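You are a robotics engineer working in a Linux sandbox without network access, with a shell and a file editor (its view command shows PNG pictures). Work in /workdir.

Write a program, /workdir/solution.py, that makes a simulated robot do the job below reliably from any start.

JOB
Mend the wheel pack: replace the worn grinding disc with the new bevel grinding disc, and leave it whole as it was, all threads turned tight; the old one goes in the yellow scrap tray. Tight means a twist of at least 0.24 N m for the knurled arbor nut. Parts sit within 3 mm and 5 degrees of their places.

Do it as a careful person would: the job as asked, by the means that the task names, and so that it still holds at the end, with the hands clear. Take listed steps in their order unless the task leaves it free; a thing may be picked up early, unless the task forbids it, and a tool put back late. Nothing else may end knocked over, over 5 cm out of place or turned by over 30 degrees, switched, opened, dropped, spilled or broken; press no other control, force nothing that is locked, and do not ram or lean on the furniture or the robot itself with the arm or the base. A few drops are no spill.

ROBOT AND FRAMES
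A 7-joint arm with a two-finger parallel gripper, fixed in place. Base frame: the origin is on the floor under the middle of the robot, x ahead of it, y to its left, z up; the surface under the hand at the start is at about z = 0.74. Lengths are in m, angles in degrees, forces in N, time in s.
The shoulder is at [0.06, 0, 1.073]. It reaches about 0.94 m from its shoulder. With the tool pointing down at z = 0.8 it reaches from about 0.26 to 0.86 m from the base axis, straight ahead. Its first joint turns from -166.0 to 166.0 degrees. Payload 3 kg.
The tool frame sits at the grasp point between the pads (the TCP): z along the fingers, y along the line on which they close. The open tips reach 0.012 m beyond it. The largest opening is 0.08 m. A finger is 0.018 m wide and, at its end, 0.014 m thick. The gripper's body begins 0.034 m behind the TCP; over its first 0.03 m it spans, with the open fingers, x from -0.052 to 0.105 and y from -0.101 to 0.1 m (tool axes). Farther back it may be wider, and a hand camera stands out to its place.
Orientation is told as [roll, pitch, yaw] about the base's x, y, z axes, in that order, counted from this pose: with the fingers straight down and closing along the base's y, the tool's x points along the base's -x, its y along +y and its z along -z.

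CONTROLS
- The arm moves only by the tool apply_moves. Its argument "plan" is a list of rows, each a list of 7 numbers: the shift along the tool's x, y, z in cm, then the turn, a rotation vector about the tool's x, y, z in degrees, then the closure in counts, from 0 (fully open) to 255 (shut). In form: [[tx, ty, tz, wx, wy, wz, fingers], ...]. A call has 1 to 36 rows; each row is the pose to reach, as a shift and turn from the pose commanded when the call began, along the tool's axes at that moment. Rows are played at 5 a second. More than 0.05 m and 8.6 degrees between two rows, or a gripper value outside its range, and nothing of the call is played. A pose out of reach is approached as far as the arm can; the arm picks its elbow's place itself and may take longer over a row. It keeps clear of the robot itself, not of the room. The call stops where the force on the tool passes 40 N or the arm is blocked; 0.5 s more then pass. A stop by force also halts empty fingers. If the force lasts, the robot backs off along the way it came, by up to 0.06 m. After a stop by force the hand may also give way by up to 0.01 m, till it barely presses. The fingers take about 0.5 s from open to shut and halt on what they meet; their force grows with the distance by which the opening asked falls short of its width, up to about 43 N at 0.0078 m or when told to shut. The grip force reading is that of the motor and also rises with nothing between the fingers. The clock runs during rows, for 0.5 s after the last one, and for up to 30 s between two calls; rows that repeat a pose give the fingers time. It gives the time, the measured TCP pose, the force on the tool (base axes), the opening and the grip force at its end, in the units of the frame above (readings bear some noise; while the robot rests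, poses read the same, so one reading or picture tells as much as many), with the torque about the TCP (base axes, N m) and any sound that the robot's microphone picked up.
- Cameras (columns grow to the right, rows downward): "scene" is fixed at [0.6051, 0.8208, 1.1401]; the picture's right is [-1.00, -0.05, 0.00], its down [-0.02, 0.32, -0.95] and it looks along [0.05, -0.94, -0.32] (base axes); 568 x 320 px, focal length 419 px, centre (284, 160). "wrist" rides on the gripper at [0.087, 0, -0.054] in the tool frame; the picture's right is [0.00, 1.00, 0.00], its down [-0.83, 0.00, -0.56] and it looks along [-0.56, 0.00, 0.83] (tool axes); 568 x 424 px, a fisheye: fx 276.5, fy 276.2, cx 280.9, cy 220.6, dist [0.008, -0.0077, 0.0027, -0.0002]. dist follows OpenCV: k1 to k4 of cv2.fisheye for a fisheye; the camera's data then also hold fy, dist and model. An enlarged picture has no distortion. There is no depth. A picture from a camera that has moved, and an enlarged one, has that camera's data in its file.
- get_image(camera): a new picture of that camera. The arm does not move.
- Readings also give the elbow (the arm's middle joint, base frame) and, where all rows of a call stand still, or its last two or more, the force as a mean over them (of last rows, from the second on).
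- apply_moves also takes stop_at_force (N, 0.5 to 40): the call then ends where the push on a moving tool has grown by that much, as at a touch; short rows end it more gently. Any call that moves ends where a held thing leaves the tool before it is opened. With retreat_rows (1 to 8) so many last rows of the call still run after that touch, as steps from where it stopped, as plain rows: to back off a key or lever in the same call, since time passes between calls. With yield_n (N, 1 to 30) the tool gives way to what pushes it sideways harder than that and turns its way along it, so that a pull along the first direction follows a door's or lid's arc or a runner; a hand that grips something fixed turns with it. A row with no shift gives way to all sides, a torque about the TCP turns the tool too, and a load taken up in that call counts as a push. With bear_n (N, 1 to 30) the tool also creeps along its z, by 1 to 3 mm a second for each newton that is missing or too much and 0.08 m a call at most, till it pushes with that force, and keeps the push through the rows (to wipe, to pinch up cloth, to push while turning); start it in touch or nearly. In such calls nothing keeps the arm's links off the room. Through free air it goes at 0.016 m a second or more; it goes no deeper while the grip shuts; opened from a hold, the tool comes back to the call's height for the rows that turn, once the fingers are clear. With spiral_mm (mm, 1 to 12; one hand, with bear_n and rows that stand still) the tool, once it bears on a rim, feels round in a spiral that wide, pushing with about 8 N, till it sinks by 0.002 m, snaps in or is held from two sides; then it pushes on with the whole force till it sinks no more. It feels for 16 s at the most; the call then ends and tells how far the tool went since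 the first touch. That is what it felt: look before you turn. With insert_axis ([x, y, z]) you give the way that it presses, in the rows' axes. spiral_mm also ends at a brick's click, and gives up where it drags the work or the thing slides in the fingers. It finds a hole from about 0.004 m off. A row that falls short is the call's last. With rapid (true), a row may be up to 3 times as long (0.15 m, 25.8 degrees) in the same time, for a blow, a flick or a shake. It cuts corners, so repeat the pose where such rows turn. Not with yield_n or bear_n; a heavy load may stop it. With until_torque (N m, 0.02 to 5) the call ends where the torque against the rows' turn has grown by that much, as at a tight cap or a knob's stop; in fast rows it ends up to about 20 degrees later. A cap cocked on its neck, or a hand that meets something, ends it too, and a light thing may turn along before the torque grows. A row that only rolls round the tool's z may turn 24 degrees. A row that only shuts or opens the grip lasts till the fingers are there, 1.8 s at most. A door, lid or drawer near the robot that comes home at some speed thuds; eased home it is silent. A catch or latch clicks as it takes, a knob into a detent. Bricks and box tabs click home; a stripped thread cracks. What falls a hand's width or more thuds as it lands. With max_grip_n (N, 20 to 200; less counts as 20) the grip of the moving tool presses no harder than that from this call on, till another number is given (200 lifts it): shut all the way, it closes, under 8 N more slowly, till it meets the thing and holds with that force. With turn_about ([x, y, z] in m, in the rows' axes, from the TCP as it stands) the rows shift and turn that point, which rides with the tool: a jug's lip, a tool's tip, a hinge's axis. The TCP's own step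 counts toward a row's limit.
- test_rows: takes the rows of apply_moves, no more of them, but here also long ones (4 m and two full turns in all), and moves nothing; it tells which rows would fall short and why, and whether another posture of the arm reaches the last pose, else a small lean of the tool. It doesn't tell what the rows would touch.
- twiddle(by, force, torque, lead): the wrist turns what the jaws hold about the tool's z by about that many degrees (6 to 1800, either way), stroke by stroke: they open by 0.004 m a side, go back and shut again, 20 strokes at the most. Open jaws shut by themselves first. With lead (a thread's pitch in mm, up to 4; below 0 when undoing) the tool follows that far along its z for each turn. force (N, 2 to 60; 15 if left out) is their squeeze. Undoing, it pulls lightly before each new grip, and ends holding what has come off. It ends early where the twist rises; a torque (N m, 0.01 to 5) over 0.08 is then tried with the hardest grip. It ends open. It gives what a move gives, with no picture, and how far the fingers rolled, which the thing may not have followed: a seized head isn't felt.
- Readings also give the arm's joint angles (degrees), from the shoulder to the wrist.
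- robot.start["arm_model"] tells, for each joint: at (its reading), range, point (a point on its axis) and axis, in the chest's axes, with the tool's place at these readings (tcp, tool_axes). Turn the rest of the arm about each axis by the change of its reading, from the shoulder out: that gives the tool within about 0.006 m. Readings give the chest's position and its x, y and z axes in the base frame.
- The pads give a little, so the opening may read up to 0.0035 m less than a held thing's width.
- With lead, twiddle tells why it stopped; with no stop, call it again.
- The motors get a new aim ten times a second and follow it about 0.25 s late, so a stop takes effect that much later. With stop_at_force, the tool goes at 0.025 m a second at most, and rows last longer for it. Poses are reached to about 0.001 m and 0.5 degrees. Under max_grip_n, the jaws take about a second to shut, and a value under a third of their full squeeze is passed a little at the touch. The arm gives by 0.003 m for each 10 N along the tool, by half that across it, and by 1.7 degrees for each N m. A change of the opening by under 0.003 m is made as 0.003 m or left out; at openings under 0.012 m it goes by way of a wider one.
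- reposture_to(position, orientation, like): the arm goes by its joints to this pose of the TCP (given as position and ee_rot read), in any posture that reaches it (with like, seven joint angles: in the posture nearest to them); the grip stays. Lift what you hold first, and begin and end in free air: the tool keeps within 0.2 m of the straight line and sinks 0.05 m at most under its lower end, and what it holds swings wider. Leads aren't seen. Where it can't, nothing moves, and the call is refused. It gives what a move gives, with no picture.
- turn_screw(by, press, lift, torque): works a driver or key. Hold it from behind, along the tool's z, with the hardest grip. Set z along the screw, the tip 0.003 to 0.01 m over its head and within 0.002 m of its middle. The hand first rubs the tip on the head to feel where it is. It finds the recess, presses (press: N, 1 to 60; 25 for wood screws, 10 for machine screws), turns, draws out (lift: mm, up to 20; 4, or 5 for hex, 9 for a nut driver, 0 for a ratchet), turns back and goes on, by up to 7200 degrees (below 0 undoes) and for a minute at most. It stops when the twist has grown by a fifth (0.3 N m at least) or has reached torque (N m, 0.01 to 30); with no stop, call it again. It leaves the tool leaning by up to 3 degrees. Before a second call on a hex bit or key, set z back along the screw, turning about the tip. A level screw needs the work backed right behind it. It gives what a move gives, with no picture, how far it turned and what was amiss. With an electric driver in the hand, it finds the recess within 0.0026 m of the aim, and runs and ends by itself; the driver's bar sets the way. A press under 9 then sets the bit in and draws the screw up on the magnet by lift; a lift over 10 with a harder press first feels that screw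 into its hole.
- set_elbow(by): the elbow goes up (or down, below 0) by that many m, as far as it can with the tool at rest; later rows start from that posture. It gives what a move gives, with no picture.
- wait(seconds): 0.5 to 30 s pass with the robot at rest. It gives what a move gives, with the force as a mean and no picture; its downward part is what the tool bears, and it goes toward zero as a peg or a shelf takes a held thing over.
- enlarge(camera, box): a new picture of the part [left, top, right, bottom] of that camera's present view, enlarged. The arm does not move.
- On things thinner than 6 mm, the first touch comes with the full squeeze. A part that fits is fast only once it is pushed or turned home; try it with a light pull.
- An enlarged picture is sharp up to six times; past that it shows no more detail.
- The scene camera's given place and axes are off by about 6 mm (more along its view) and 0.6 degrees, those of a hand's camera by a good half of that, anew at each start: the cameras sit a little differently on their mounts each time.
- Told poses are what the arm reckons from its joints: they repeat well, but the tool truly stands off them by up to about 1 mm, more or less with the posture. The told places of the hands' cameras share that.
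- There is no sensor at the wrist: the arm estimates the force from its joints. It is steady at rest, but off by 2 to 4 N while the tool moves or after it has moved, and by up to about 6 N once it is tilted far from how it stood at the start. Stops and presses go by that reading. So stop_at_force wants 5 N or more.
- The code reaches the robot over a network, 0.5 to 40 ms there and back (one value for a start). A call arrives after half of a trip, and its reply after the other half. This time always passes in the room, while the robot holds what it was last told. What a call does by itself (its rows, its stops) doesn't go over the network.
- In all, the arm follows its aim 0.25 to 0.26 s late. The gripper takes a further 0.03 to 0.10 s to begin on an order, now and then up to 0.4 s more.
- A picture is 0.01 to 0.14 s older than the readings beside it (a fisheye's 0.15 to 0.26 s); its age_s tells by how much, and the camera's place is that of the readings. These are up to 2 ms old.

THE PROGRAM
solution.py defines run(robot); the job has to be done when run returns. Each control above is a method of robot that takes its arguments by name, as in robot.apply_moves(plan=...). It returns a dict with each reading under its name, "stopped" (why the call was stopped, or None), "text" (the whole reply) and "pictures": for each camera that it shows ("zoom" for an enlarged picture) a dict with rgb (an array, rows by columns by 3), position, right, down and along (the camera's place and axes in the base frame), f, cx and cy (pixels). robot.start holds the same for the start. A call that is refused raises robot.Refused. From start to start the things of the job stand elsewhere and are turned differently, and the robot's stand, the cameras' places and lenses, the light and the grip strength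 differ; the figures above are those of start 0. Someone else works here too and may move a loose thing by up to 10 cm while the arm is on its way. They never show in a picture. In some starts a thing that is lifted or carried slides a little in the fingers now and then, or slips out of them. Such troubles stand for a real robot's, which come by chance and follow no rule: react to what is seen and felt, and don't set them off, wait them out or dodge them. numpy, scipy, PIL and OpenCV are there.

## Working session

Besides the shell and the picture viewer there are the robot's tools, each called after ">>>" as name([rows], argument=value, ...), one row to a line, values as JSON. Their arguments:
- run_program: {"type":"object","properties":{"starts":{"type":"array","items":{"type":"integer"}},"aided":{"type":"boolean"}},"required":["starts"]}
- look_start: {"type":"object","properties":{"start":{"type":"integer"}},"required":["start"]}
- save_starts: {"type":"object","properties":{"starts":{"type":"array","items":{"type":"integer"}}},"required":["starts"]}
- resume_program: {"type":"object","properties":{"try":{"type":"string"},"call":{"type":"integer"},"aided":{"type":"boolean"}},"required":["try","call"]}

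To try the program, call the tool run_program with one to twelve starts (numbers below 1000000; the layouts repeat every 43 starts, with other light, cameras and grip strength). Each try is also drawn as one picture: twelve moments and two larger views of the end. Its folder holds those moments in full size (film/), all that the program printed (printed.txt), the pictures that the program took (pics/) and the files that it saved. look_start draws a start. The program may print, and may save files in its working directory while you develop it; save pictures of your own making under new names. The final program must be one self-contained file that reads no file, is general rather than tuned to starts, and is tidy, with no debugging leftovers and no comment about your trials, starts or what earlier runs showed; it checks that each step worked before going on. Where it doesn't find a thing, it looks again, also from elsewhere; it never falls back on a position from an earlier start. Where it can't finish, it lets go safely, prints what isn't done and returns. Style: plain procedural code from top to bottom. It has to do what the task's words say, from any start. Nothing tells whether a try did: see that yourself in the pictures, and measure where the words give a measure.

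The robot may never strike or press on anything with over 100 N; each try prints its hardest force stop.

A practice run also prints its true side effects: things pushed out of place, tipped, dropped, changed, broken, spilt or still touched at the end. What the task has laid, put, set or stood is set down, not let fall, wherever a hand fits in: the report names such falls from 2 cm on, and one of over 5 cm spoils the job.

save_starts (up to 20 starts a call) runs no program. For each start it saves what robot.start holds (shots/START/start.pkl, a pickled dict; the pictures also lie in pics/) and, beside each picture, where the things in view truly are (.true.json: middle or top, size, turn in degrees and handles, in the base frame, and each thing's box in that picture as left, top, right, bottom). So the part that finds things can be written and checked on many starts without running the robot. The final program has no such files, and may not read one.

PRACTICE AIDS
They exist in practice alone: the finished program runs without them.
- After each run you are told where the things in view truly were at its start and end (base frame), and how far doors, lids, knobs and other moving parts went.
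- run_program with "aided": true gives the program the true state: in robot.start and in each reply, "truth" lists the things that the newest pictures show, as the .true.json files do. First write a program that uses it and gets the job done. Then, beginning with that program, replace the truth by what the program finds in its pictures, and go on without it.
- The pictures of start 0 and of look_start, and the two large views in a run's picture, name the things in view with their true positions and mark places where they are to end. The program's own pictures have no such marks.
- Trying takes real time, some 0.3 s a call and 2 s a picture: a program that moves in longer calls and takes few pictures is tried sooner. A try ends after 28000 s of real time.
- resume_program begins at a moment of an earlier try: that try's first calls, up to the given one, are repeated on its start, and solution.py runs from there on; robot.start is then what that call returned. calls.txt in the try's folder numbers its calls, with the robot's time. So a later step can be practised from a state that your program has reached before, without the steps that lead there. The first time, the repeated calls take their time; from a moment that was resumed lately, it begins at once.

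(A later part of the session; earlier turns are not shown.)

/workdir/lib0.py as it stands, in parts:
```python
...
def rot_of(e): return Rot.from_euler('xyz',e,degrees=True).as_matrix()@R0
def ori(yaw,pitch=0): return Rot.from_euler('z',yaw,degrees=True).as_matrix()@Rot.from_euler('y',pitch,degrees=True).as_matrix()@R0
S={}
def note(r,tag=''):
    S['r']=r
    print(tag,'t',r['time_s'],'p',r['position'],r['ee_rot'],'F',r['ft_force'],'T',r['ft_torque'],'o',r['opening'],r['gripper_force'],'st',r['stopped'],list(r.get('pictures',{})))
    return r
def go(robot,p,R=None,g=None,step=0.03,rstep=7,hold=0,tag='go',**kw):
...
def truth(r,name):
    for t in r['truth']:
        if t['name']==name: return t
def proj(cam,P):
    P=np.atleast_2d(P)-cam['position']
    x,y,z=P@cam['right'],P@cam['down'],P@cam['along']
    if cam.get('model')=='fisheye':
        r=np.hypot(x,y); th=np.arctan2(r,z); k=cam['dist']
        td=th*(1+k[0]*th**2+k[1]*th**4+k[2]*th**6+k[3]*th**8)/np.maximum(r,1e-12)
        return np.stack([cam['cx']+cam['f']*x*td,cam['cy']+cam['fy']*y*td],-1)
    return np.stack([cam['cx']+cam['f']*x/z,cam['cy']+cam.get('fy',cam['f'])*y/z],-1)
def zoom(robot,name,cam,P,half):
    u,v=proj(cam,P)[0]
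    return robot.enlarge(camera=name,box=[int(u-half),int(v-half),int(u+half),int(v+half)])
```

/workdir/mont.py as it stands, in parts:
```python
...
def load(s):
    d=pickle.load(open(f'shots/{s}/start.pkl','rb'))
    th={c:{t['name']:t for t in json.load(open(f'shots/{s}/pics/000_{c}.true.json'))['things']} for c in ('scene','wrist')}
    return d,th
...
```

View /workdir/runs/008_start0/film.png

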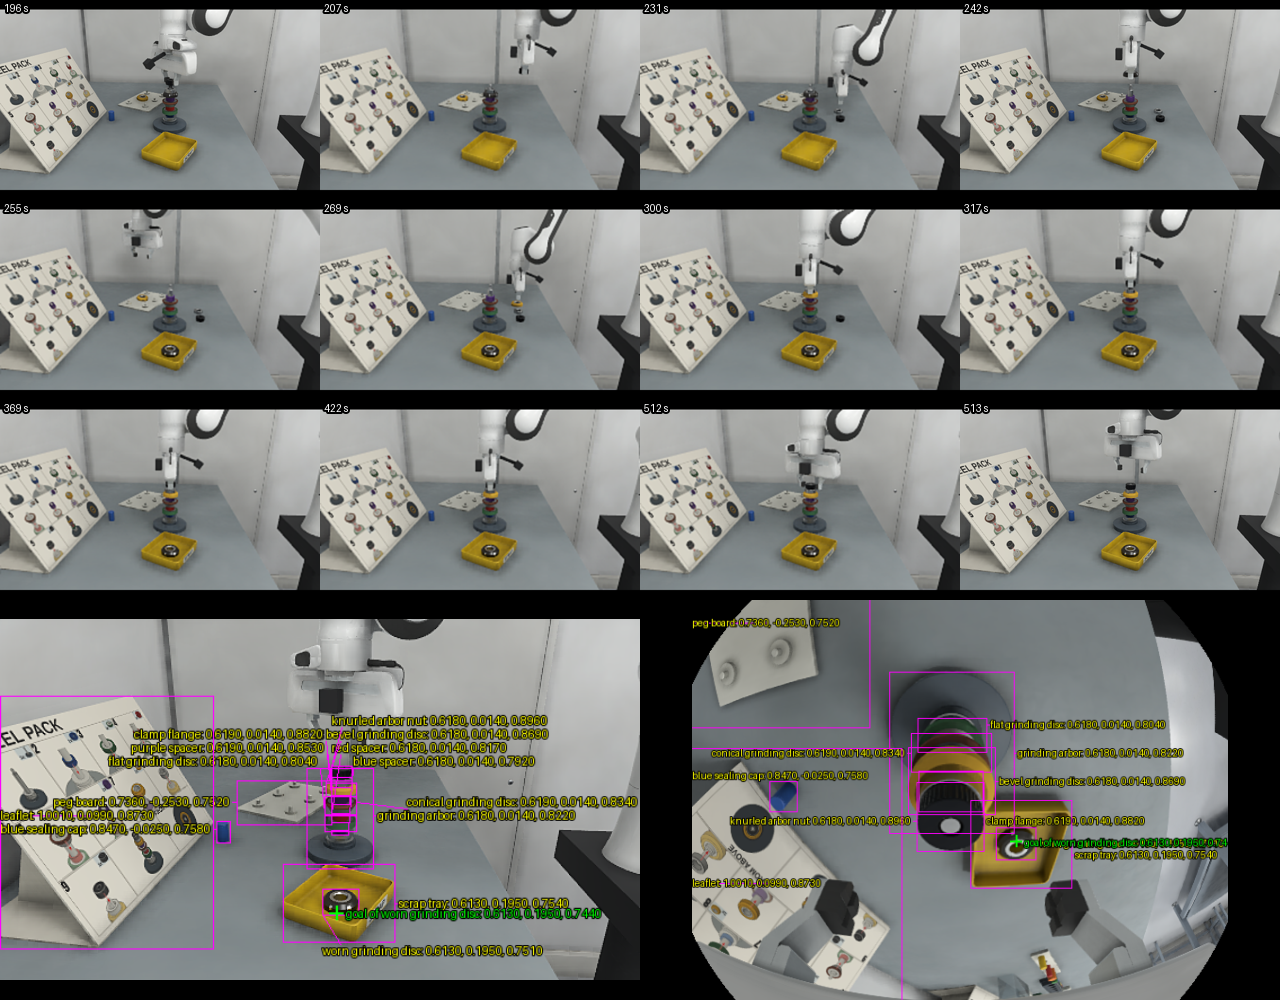

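```bash
cd /workdir; cat lib0.py > solution.py; cat >> solution.py <<'E'
def show(r,*names):
    return [ (t['name'][:9],t['centre'][:2],t['yaw']) for t in r.get('truth',[]) if t['name'] in names]
def run(robot):
    r=note(robot.start); S['g']=100
    A=np.array([.619,.014,.9025])
    go(robot,A,ori(90),hold=1); go(robot,A,ori(90),hold=1)
    go(robot,A,ori(90),hold=2,g=255)
    for i in range(26):
        r=robot.apply_moves(plan=[[0,0,0,0,0,1,255],[0,0,0,0,0,2,255]]+[[0,0,0,0,0,2,255]]*2)
        z=robot.get_image(camera='scene') if i%2 else {}
        print(r['ee_rot'],r['ft_torque'],r['ft_force'],r['stopped'],r.get('sound'),show(z,'knurled arbor nut','grinding arbor'))
    r=robot.apply_moves(plan=[[0,0,0,0,0,0,100]]*3); print(r['ft_torque'])
    for i in range(4):
        r=robot.apply_moves(plan=[[0,0,0,0,0,1,100],[0,0,0,0,0,2,100]]+[[0,0,0,0,0,2,100]]*2);print(r['ee_rot'],r['ft_torque'])
    for i in range(4):
        r=robot.apply_moves(plan=[[0,0,0,0,0,-1,100],[0,0,0,0,0,-2,100]]+[[0,0,0,0,0,-2,100]]*2);print(r['ee_rot'],r['ft_torque'])
E
```

```text
(no output)
```

>>> resume_program(try="008_start0", call=118, aided=true)

```text
start 0: the program ran to its end; ended at 527 s after 51 calls; force stops 0; side effects: none; picture: runs/009_start0/film.png
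truly, at the start (base frame, m): grinding arbor middle [0.619, 0.014, 0.822], turned -79.0 degrees; blue spacer middle [0.619, 0.014, 0.792], turned -79.0 degrees; flat grinding disc middle [0.619, 0.014, 0.804], turned -79.0 degrees; red spacer middle [0.619, 0.014, 0.817], turned -79.0 degrees; conical grinding disc middle [0.619, 0.014, 0.834], turned -79.0 degrees; purple spacer middle [0.619, 0.014, 0.853], turned -79.0 degrees; bevel grinding disc middle [0.755, -0.247, 0.759], turned 98.0 degrees; clamp flange middle [0.619, 0.014, 0.882], turned -79.0 degrees; knurled arbor nut middle [0.619, 0.014, 0.896], turned -79.0 degrees; worn grinding disc middle [0.619, 0.014, 0.869], turned -79.0 degrees; yellow scrap tray top [0.613, 0.195, 0.744], turned -117.0 degrees
truly, at the end (base frame, m): grinding arbor middle [0.619, 0.014, 0.822], turned -80.0 degrees; blue spacer middle [0.619, 0.014, 0.792], turned -86.0 degrees; flat grinding disc middle [0.619, 0.014, 0.804], turned -91.0 degrees; red spacer middle [0.619, 0.014, 0.817], turned -94.0 degrees; conical grinding disc middle [0.619, 0.014, 0.834], turned -97.0 degrees; purple spacer middle [0.619, 0.014, 0.853], turned -100.0 degrees; bevel grinding disc middle [0.619, 0.014, 0.869], turned 10.0 degrees; clamp flange middle [0.619, 0.014, 0.882], turned -104.0 degrees; knurled arbor nut middle [0.619, 0.014, 0.896], turned -121.0 degrees; worn grinding disc middle [0.613, 0.195, 0.751], turned -106.0 degrees; yellow scrap tray top [0.613, 0.195, 0.744], turned -117.0 degrees; scrap tray middle [0.613, 0.195, 0.754], turned -117.0 degrees; blue sealing cap middle [0.847, -0.025, 0.758], turned -100.0 degrees; peg board middle [0.736, -0.253, 0.752], turned -115.0 degrees; leaflet middle [1.001, 0.099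, 0.873], turned -95.0 degrees
0.014], -79.0), ('knurled a', [0.619, 0.014], -87.0)]
[0.0, 0.1, 76.1] [-0.3, -0.56, 0.01] [0.2, 3.1, -1.1] None None []
[0.0, 0.1, 74.3] [-0.32, -0.57, -0.04] [-0.1, 2.4, -1.3] None None [('grinding ', [0.619, 0.014], -79.0), ('knurled a', [0.619, 0.014], -91.0)]
[0.0, 0.0, 72.2] [-0.35, -0.47, 0.01] [0.2, 2.1, -1.1] None None []
[0.0, 0.0, 70.2] [-0.44, -0.42, 0.14] [1.0, 2.2, -1.1] None None [('grinding ', [0.619, 0.014], -79.0), ('knurled a', [0.619, 0.014], -95.0)]
[0.0, 0.1, 68.4] [-0.08, 0.09, 0.1] [-2.3, 1.9, 1.5] None None []
[0.0, 0.1, 66.4] [-0.45, 0.14, 0.06] [1.1, 2.4, -1.6] None None [('grinding ', [0.619, 0.014], -79.0), ('knurled a', [0.619, 0.014], -98.0)]
[0.0, 0.1, 64.5] [-0.27, -0.04, 0.1] [-1.7, 2.3, 0.3] None None []
[0.0, 0.2, 62.5] [-0.17, 0.3, 0.16] [-0.8, 2.1, 0.4] None None [('grinding ', [0.619, 0.014], -79.0), ('knurled a', [0.619, 0.014], -102.0)]
[0.0, 0.2, 60.5] [-0.14, -0.05, 0.21] [-0.6, 2.1, -1.4] None None []
[0.0, 0.2, 58.6] [-0.18, 0.01, 0.26] [-0.2, 2.1, -2.0] None None [('grinding ', [0.619, 0.014], -79.0), ('knurled a', [0.619, 0.014], -106.0)]
[0.0, 0.3, 56.7] [-0.67, -0.13, 0.37] [-0.4, 3.3, -2.2] None None []
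[0.0, 0.3, 54.7] [-0.86, -0.28, 0.31] [-0.7, 3.5, -2.2] None None [('grinding ', [0.619, 0.014], -79.0), ('knurled a', [0.619, 0.014], -109.0)]
[0.0, 0.4, 52.8] [-0.02, 0.09, 0.43] [-1.0, 2.3, -1.1] None None []
[0.0, 0.4, 50.6] [-0.18, 0.08, 0.14] [-0.4, 1.7, -1.6] None None [('grinding ', [0.619, 0.014], -80.0), ('knurled a', [0.619, 0.014], -113.0)]
[-0.1, 0.2, 48.7] [-0.08, -0.12, 0.48] [-2.3, 2.1, -0.4] None None []
[0.0, 0.3, 46.7] [-0.09, -0.15, 0.48] [-2.2, 1.9, 0.1] None None [('grinding ', [0.619, 0.014], -80.0), ('knurled a', [0.619, 0.014], -116.0)]
[0.0, 0.3, 44.8] [-0.44, -0.37, 0.45] [-1.5, 2.1, -1.3] None None []
[0.0, 0.4, 42.6] [-0.44, -0.28, 0.12] [-0.2, 1.3, -1.8] None None [('grinding ', [0.619, 0.014], -80.0), ('knurled a', [0.619, 0.014], -118.0)]
[-0.1, 0.0, 40.7] [0.33, -0.01, 0.29] [-0.4, -0.6, -1.3] None None []
[-0.1, 0.1, 38.6] [-0.32, -0.37, 0.18] [-1.1, 0.1, -2.0] None None [('grinding ', [0.619, 0.014], -80.0), ('knurled a', [0.619, 0.014], -121.0)]
[0.05, -0.14, -0.15]
[-0.1, 0.1, 36.2] [0.01, -0.15, -0.18]
[-0.1, 0.1, 33.8] [-0.04, -0.12, -0.2]
[-0.1, 0.1, 32.1] [-0.1, -0.15, -0.15]
[-0.1, 0.1, 29.8] [-0.12, -0.02, -0.15]
[-0.1, 0.1, 31.8] [-0.18, 0.08, -0.16]
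[-0.1, 0.1, 34.0] [-0.21, 0.07, -0.12]
[-0.1, 0.1, 35.9] [-0.2, 0.07, -0.11]
[-0.1, 0.1, 38.0] [-0.28, 0.07, -0.15]
```

```bash
cd /workdir; cut -c1-200 runs/009_start0/printed.txt
```

```text
 t 475.3 p [0.6191, 0.0143, 0.9021] [0.6, 1.1, -1.3] F [-0.4, 1.9, -1.4] T [-0.3, -0.16, -0.09] o 0.0509 0.1 st None ['zoom']
go t 478.8 p [0.619, 0.0134, 0.9025] [0.2, 0.1, 89.7] F [0.7, 1.5, -1.9] T [-0.2, -0.01, -0.18] o 0.0477 0.1 st None []
go t 479.7 p [0.6188, 0.0142, 0.9025] [-0.2, -0.4, 90.2] F [0.6, 1.4, -1.6] T [-0.14, 0.0, -0.17] o 0.0477 0.0 st None []
go t 480.8 p [0.6191, 0.0142, 0.9024] [-0.1, 0.0, 90.1] F [2.0, 1.2, -1.8] T [-0.11, 0.02, -0.26] o 0.0326 43.3 st None []
[-0.1, 0.0, 88.1] [-0.24, 0.18, -0.11] [-1.5, 1.7, 0.1] None None []
[-0.1, 0.0, 86.2] [-0.23, -0.25, -0.1] [-0.5, 1.9, -1.3] None None [('grinding ', [0.619, 0.014], -79.0), ('knurled a', [0.619, 0.014], -80.0)]
[-0.1, 0.0, 84.1] [-0.26, -0.21, -0.03] [2.2, 2.1, -1.5] None None []
[-0.1, 0.0, 82.2] [-0.28, 0.22, -0.09] [2.0, 2.0, -1.0] None None [('grinding ', [0.619, 0.014], -79.0), ('knurled a', [0.619, 0.014], -84.0)]
[0.0, 0.1, 80.1] [-0.3, -0.11, -0.05] [2.8, 2.9, -0.9] None None []
[0.0, 0.1, 78.3] [-0.25, 0.18, -0.07] [4.0, 2.8, -0.8] None None [('grinding ', [0.619, 0.014], -79.0), ('knurled a', [0.619, 0.014], -87.0)]
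[0.0, 0.1, 76.1] [-0.3, -0.56, 0.01] [0.2, 3.1, -1.1] None None []
[0.0, 0.1, 74.3] [-0.32, -0.57, -0.04] [-0.1, 2.4, -1.3] None None [('grinding ', [0.619, 0.014], -79.0), ('knurled a', [0.619, 0.014], -91.0)]
[0.0, 0.0, 72.2] [-0.35, -0.47, 0.01] [0.2, 2.1, -1.1] None None []
[0.0, 0.0, 70.2] [-0.44, -0.42, 0.14] [1.0, 2.2, -1.1] None None [('grinding ', [0.619, 0.014], -79.0), ('knurled a', [0.619, 0.014], -95.0)]
[0.0, 0.1, 68.4] [-0.08, 0.09, 0.1] [-2.3, 1.9, 1.5] None None []
[0.0, 0.1, 66.4] [-0.45, 0.14, 0.06] [1.1, 2.4, -1.6] None None [('grinding ', [0.619, 0.014], -79.0), ('knurled a', [0.619, 0.014], -98.0)]
[0.0, 0.1, 64.5] [-0.27, -0.04, 0.1] [-1.7, 2.3, 0.3] None None []
[0.0, 0.2, 62.5] [-0.17, 0.3, 0.16] [-0.8, 2.1, 0.4] None None [('grinding ', [0.619, 0.014], -79.0), ('knurled a', [0.619, 0.014], -102.0)]
[0.0, 0.2, 60.5] [-0.14, -0.05, 0.21] [-0.6, 2.1, -1.4] None None []
[0.0, 0.2, 58.6] [-0.18, 0.01, 0.26] [-0.2, 2.1, -2.0] None None [('grinding ', [0.619, 0.014], -79.0), ('knurled a', [0.619, 0.014], -106.0)]
[0.0, 0.3, 56.7] [-0.67, -0.13, 0.37] [-0.4, 3.3, -2.2] None None []
[0.0, 0.3, 54.7] [-0.86, -0.28, 0.31] [-0.7, 3.5, -2.2] None None [('grinding ', [0.619, 0.014], -79.0), ('knurled a', [0.619, 0.014], -109.0)]
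[0.0, 0.4, 52.8] [-0.02, 0.09, 0.43] [-1.0, 2.3, -1.1] None None []
[0.0, 0.4, 50.6] [-0.18, 0.08, 0.14] [-0.4, 1.7, -1.6] None None [('grinding ', [0.619, 0.014], -80.0), ('knurled a', [0.619, 0.014], -113.0)]
[-0.1, 0.2, 48.7] [-0.08, -0.12, 0.48] [-2.3, 2.1, -0.4] None None []
[0.0, 0.3, 46.7] [-0.09, -0.15, 0.48] [-2.2, 1.9, 0.1] None None [('grinding ', [0.619, 0.014], -80.0), ('knurled a', [0.619, 0.014], -116.0)]
[0.0, 0.3, 44.8] [-0.44, -0.37, 0.45] [-1.5, 2.1, -1.3] None None []
[0.0, 0.4, 42.6] [-0.44, -0.28, 0.12] [-0.2, 1.3, -1.8] None None [('grinding ', [0.619, 0.014], -80.0), ('knurled a', [0.619, 0.014], -118.0)]
[-0.1, 0.0, 40.7] [0.33, -0.01, 0.29] [-0.4, -0.6, -1.3] None None []
[-0.1, 0.1, 38.6] [-0.32, -0.37, 0.18] [-1.1, 0.1, -2.0] None None [('grinding ', [0.619, 0.014], -80.0), ('knurled a', [0.619, 0.014], -121.0)]
[0.05, -0.14, -0.15]
[-0.1, 0.1, 36.2] [0.01, -0.15, -0.18]
[-0.1, 0.1, 33.8] [-0.04, -0.12, -0.2]
[-0.1, 0.1, 32.1] [-0.1, -0.15, -0.15]
[-0.1, 0.1, 29.8] [-0.12, -0.02, -0.15]
[-0.1, 0.1, 31.8] [-0.18, 0.08, -0.16]
[-0.1, 0.1, 34.0] [-0.21, 0.07, -0.12]
[-0.1, 0.1, 35.9] [-0.2, 0.07, -0.11]
[-0.1, 0.1, 38.0] [-0.28, 0.07, -0.15]
```

```bash
cd /workdir; cat > t1.py <<'E'
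from mont import *
from lib0 import proj
np.set_printoptions(precision=2,suppress=True,linewidth=200)
acc={}
for s in range(46):
    d,th=load(s); t={**th['scene'],**th['wrist']}
    A=np.array(t['grinding arbor']['centre']); 
    for c in ('scene','wrist'):
        cam=d['pictures'][c]; im=cam['rgb'].astype(float)+4
        L=np.log(im); ok=im.min(2)>30
        med=np.median(L[ok],0)
        Ln=L-med
        def at(P,box=None):
            u,v=proj(cam,P)[0]
            if not(0<=u<im.shape[1]-1 and 0<=v<im.shape[0]-1): return None
            return Ln[int(round(v)),int(round(u))]
        def add(n,x):
            if x is not None: acc.setdefault((c,n),[]).append([x[0]-x[1],x[2]-x[1],x.mean()])
        add('tray',at(np.array(t['yellow scrap tray']['top'])))
        for n in ('flat grinding disc','conical grinding disc','bevel grinding disc','knurled arbor nut','worn grinding disc'):
            b=th[c].get(n,{}).get('box')
            if b:
                x=Ln[b[1]:b[3]+1,b[0]:b[2]+1].reshape(-1,3)
                k={'flat grinding disc':x[:,0]-x[:,1],'conical grinding disc':x[:,1]-x[:,0],'bevel grinding disc':x[:,2]-x[:,1]}.get(n,x.mean(1))
                add(n,np.median(x[k<=np.percentile(k,20)],0))
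        add('table',at(np.array([A[0]*.8,A[1]*.8,.74])))
for k,v in acc.items(): print(k,len(v),np.percentile(v,[3,50,97],axis=0).T.tolist().__repr__()[:0],*np.percentile(v,[3,50,97],axis=0).T)
ims=[]
for s in range(0,12):
    d,th=load(s+24); ims.append(cv2.resize(d['pictures']['wrist']['rgb'][:,:,::-1],None,fx=.75,fy=.75,interpolation=cv2.INTER_AREA))
cv2.imwrite('v/a.png',np.vstack([np.hstack(ims[i:i+4]) for i in range(0,12,4)]))
E
python3 t1.py
```

```text
Traceback (most recent call last):
  File "/workdir/t1.py", line 25, in <module>
    add(n,np.median(x[k<=np.percentile(k,20)],0))
                         ~~~~~~~~~~~~~^^^^^^
IndexError: index -1 is out of bounds for axis 0 with size 0
```

View /workdir/v/a.png

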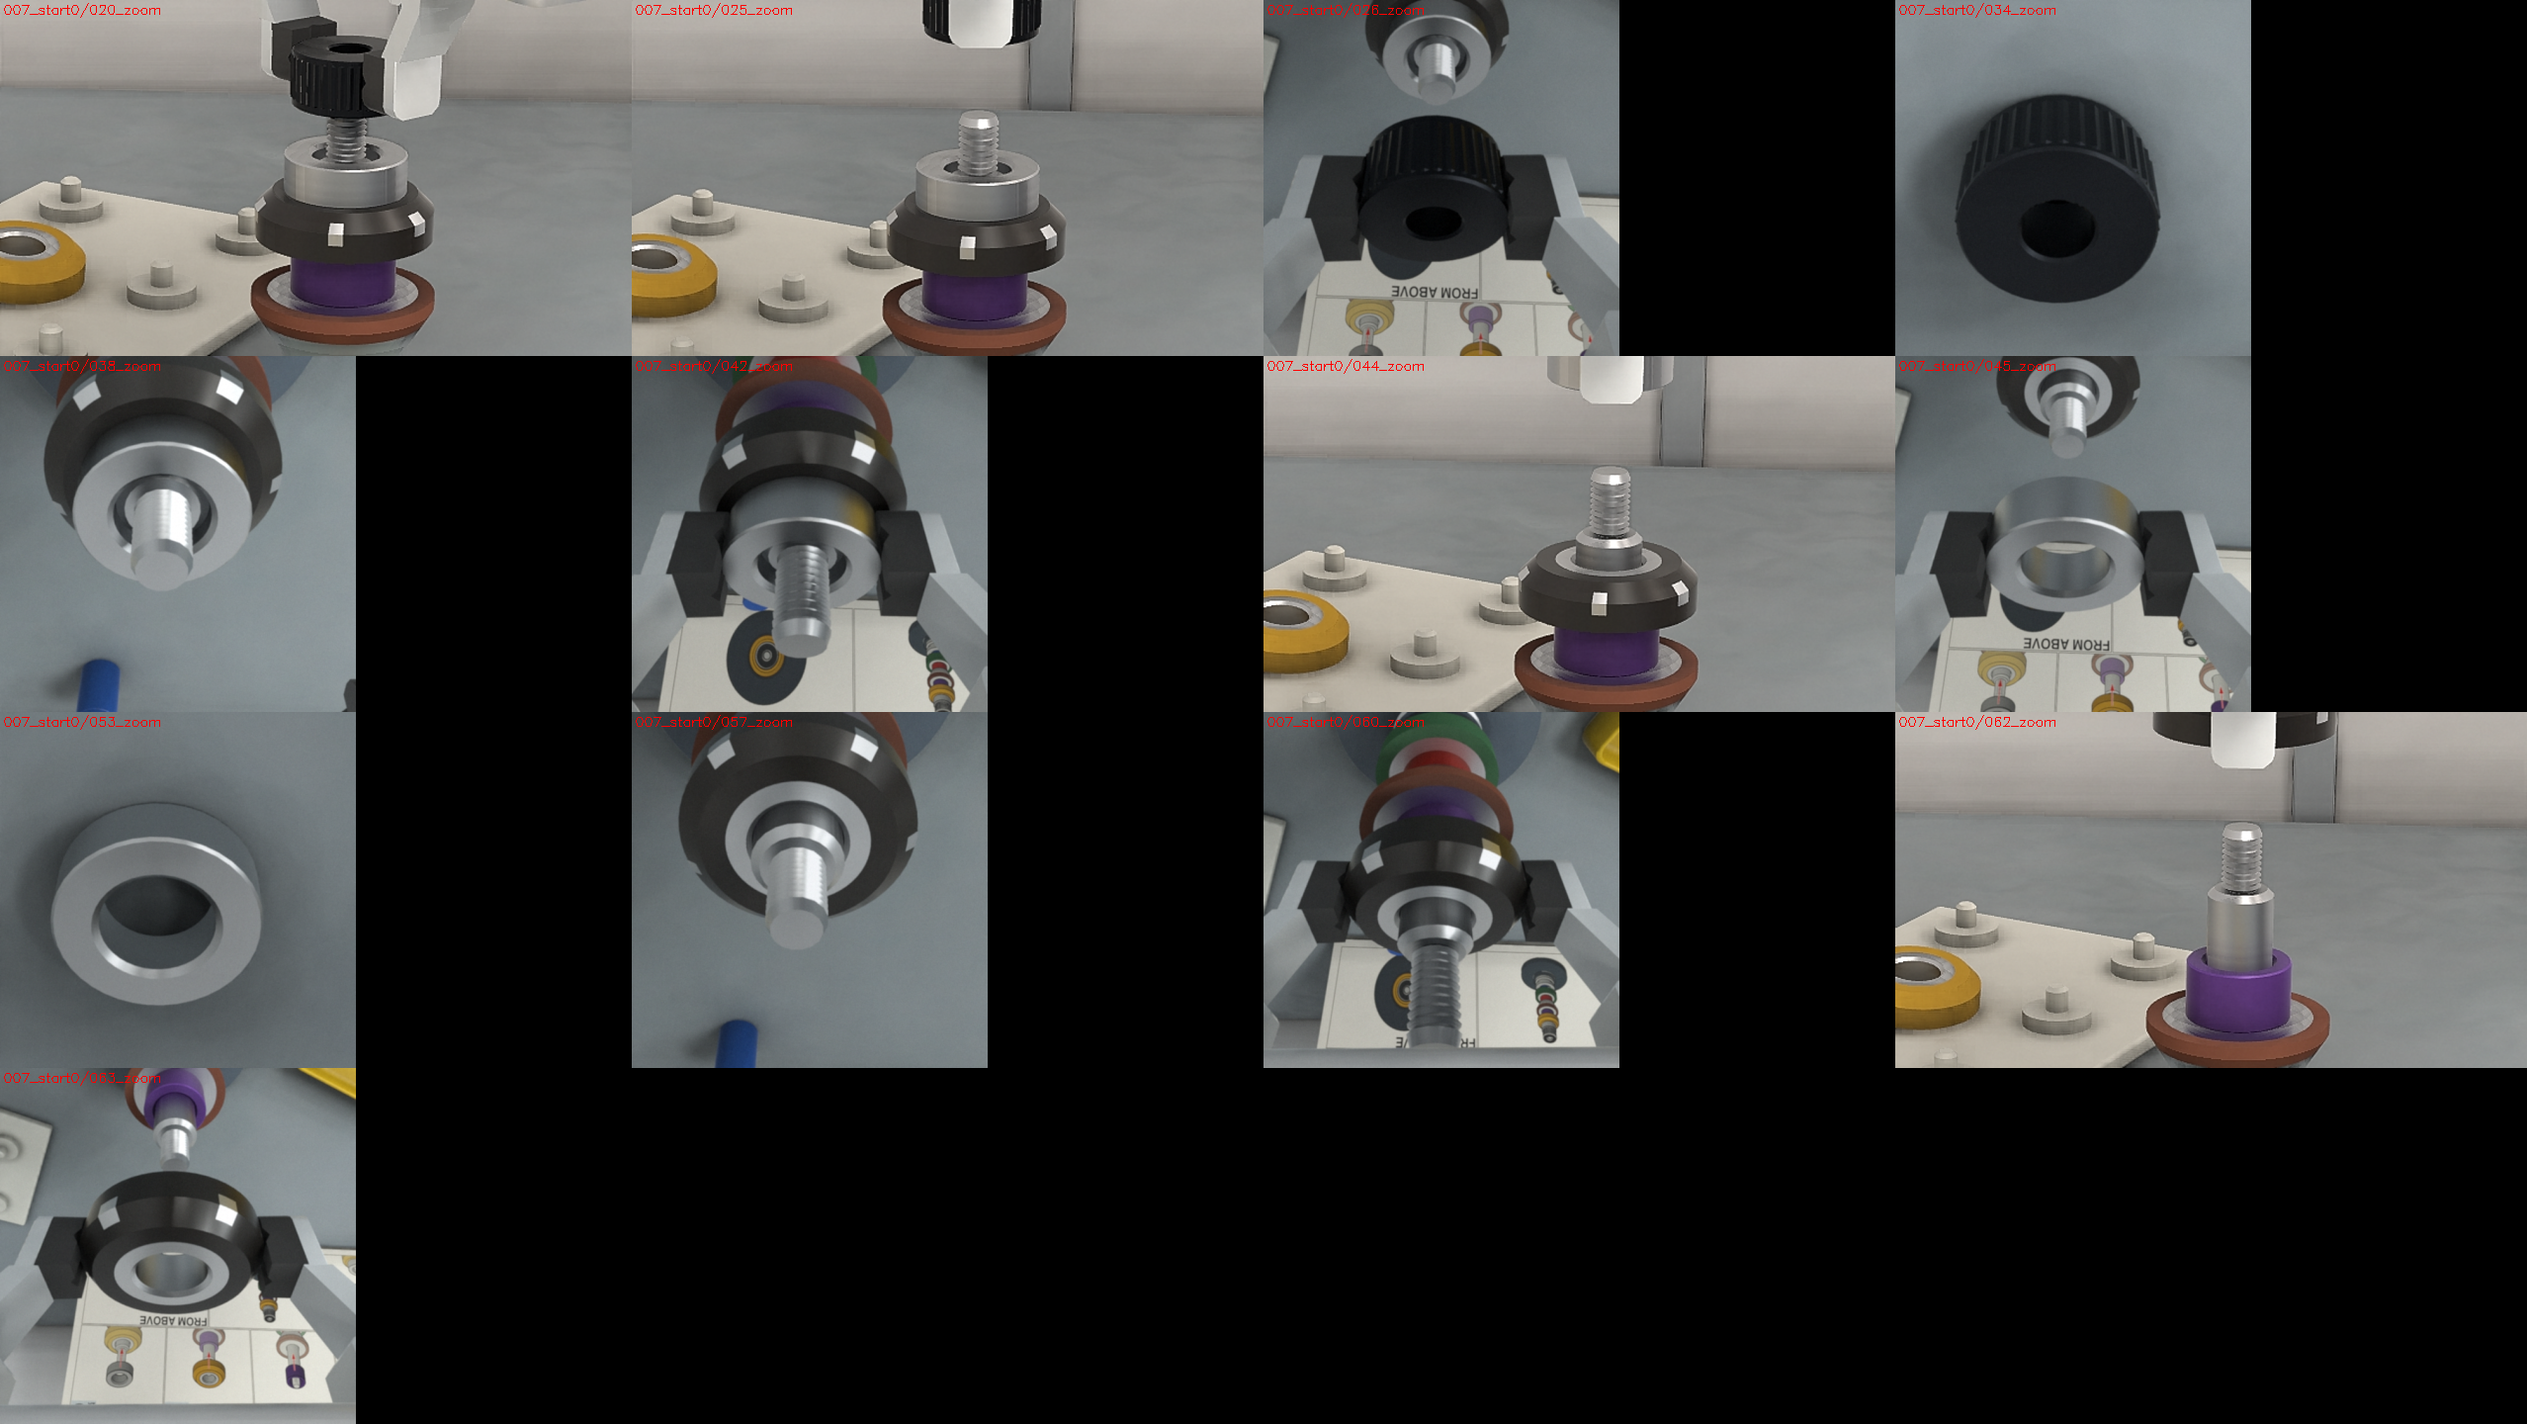

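```bash
cd /workdir; sed -i 's/            if b:/            if b and min(b)>=0 and b[1]<Ln.shape[0] and b[0]<Ln.shape[1]:/' t1.py; python3 t1.py
```

```text
('scene', 'tray') 46  [0.17 0.2  0.23] [-1.65 -1.51 -1.34] [-0.6  -0.41 -0.28]
('scene', 'flat grinding disc') 46  [-0.49 -0.42 -0.37] [-0.36 -0.32 -0.22] [-1.03 -0.83 -0.73]
('scene', 'conical grinding disc') 46  [0.42 0.6  0.79] [-0.12  0.14  0.54] [-1.52 -1.23 -0.94]
('scene', 'bevel grinding disc') 46  [0.21 0.25 0.29] [-1.1  -0.93 -0.77] [-0.81 -0.45 -0.19]
('scene', 'knurled arbor nut') 46  [-0.28 -0.05  0.1 ] [-0.17  0.06  0.22] [-3.18 -2.26 -2.  ]
('scene', 'worn grinding disc') 46  [-0.04  0.08  0.15] [-0.09  0.03  0.12] [-1.91 -1.53 -1.33]
('scene', 'table') 46  [-0.07 -0.05  0.14] [-0.87  0.02  0.05] [-0.57 -0.18 -0.06]
('wrist', 'tray') 44  [0.09 0.22 0.25] [-1.57 -1.36 -0.91] [-0.38 -0.26 -0.09]
('wrist', 'flat grinding disc') 46  [-0.43 -0.38 -0.33] [-0.33 -0.3  -0.22] [-1.16 -0.92 -0.7 ]
('wrist', 'conical grinding disc') 46  [0.38 0.56 0.82] [-0.15 -0.06  0.23] [-1.37 -1.1  -0.9 ]
('wrist', 'bevel grinding disc') 46  [0.23 0.26 0.29] [-0.99 -0.92 -0.71] [-0.42 -0.31 -0.16]
('wrist', 'knurled arbor nut') 43  [-0.11 -0.03  0.03] [-0.06  0.05  0.12] [-2.23 -2.03 -1.73]
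('wrist', 'worn grinding disc') 45  [-0.02  0.06  0.26] [-0.04  0.08  0.25] [-2.04 -1.7  -1.33]
('wrist', 'table') 46  [-0.05 -0.02  0.02] [-0.01  0.01  0.03] [-0.41 -0.1   0.04]
```

View /workdir/v/a.png

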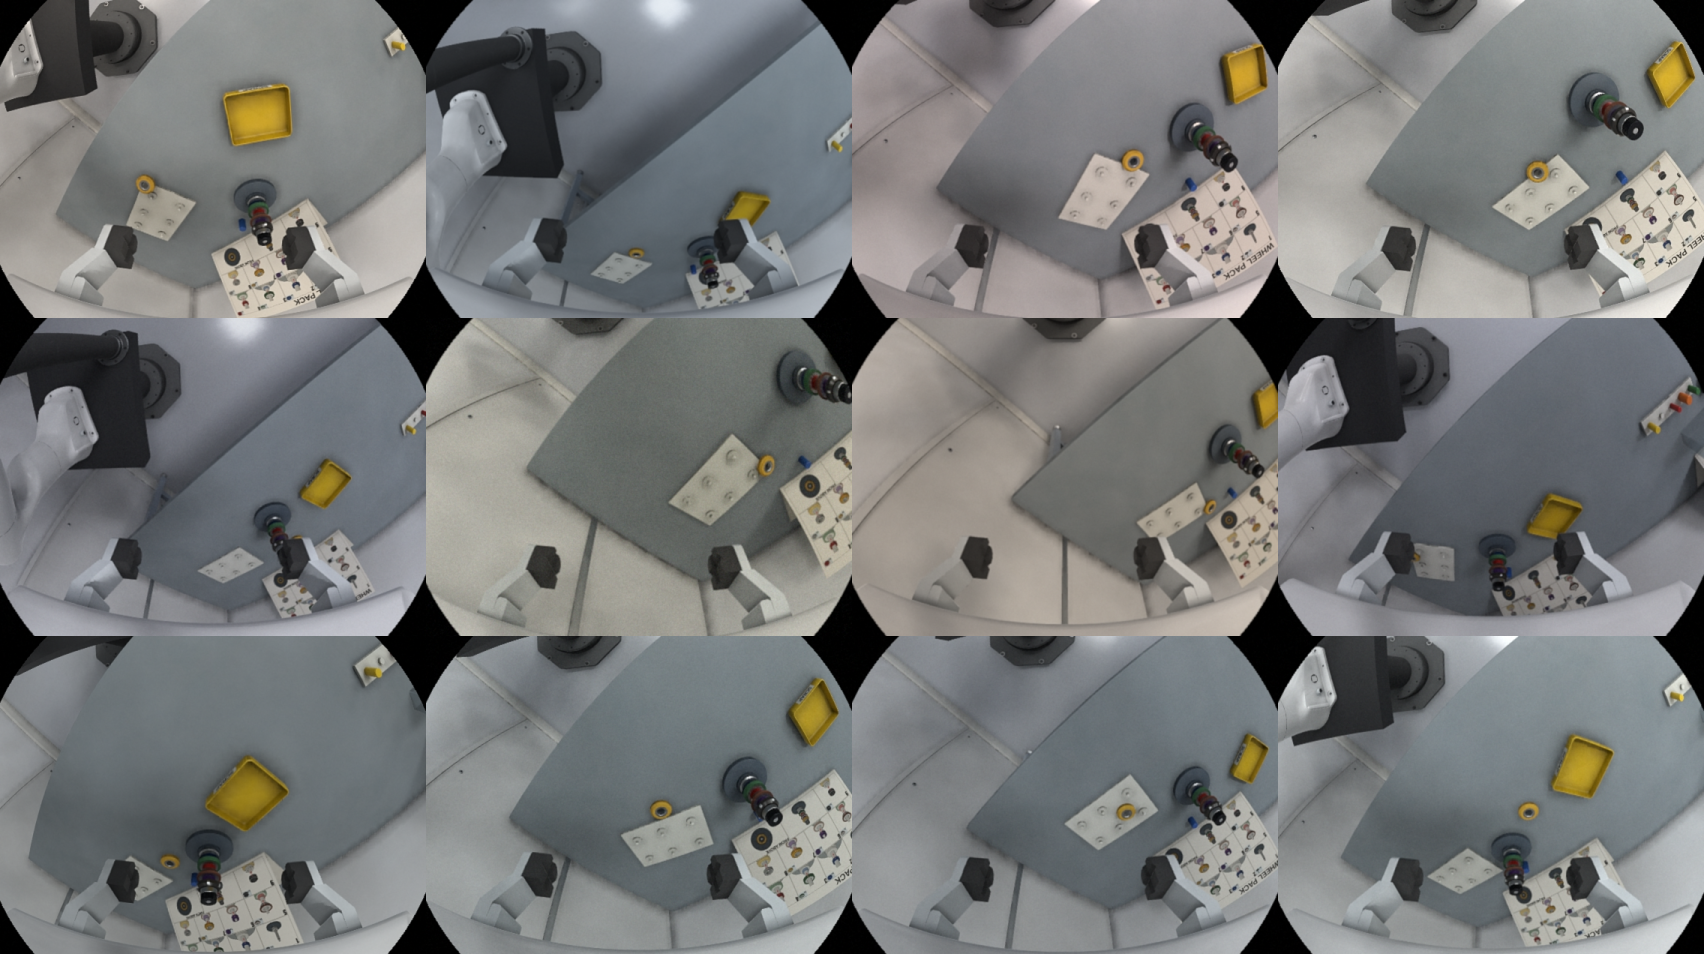

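```bash
cd /workdir; cat lib0.py > solution.py; cat >> solution.py <<'E'
def run(robot):
    import builtins
    global print
    print=lambda *a,**k:None
    r=note(robot.start); out=[]
    A=np.array(truth(r,'knurled arbor nut')['centre']); D=np.array(truth(r,'bevel grinding disc')['centre']); T=np.array(truth(r,'yellow scrap tray')['top'])
    sh=np.array([.06,0,0])
    az=lambda P:np.degrees(np.arctan2(P[1],P[0]-.06)); rr=lambda P:np.hypot(P[1],P[0]-.06)
    pol=lambda r,a,z:sh+[r*np.cos(np.radians(a)),r*np.sin(np.radians(a)),z]
    def keep(tag,z):
        p=list(z['pictures'].values())[0]; q={k:v for k,v in p.items() if k!='rgb'}
        out.append((tag,q,S['r']['position'],S['r']['ee_rot'],S['r']['joint angles'],z.get('truth'))); return p
    a=az(A)
    for k in (20,0,-20):
        go(robot,pol(max(.45,rr(A)-.14),a+k,1.06),ori(a+k),step=.04,hold=1); w=keep('survey',robot.get_image(camera='wrist'))
    def cam():
        r=S['r']; R=rot_of(r['ee_rot']); c=dict(w)
        c['position']=np.array(r['position'])+R@[.087,0,-.054]; c['right']=R@[0,1,0]; c['down']=R@[-.83,0,-.56]; c['along']=R@[-.56,0,.83]; return c
    def near(tag,P,rad):
        c=cam(); keep(tag,zoom(robot,'wrist',c,P,max(36,276*rad/np.linalg.norm(P-c['position']))))
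    near('far',A,.05)
    for k,z in ((-45,.935),(45,.935),(135,.935),(45,.925)):
        go(robot,[A[0],A[1],z+.02*(k==-45)],ori(a+k),step=.04,hold=1); near('nut',A,.036)
    go(robot,pol(rr(A)-.05,a,.98),ori(a),step=.04)
    go(robot,pol(min(.77,rr(D)),az(D),.96),ori(az(D)),step=.04,hold=1); near('disc',D,.05); keep('overdisc',robot.get_image(camera='wrist'))
    go(robot,pol(min(.76,rr(T)),az(T),.96),ori(az(T)),step=.04,hold=1); keep('overtray',robot.get_image(camera='wrist'))
    pickle.dump(out,open('data.pkl','wb'))
    builtins.print([t['name'] for t in out[1][-1]][8:])
E
```

```text
(no output)
```

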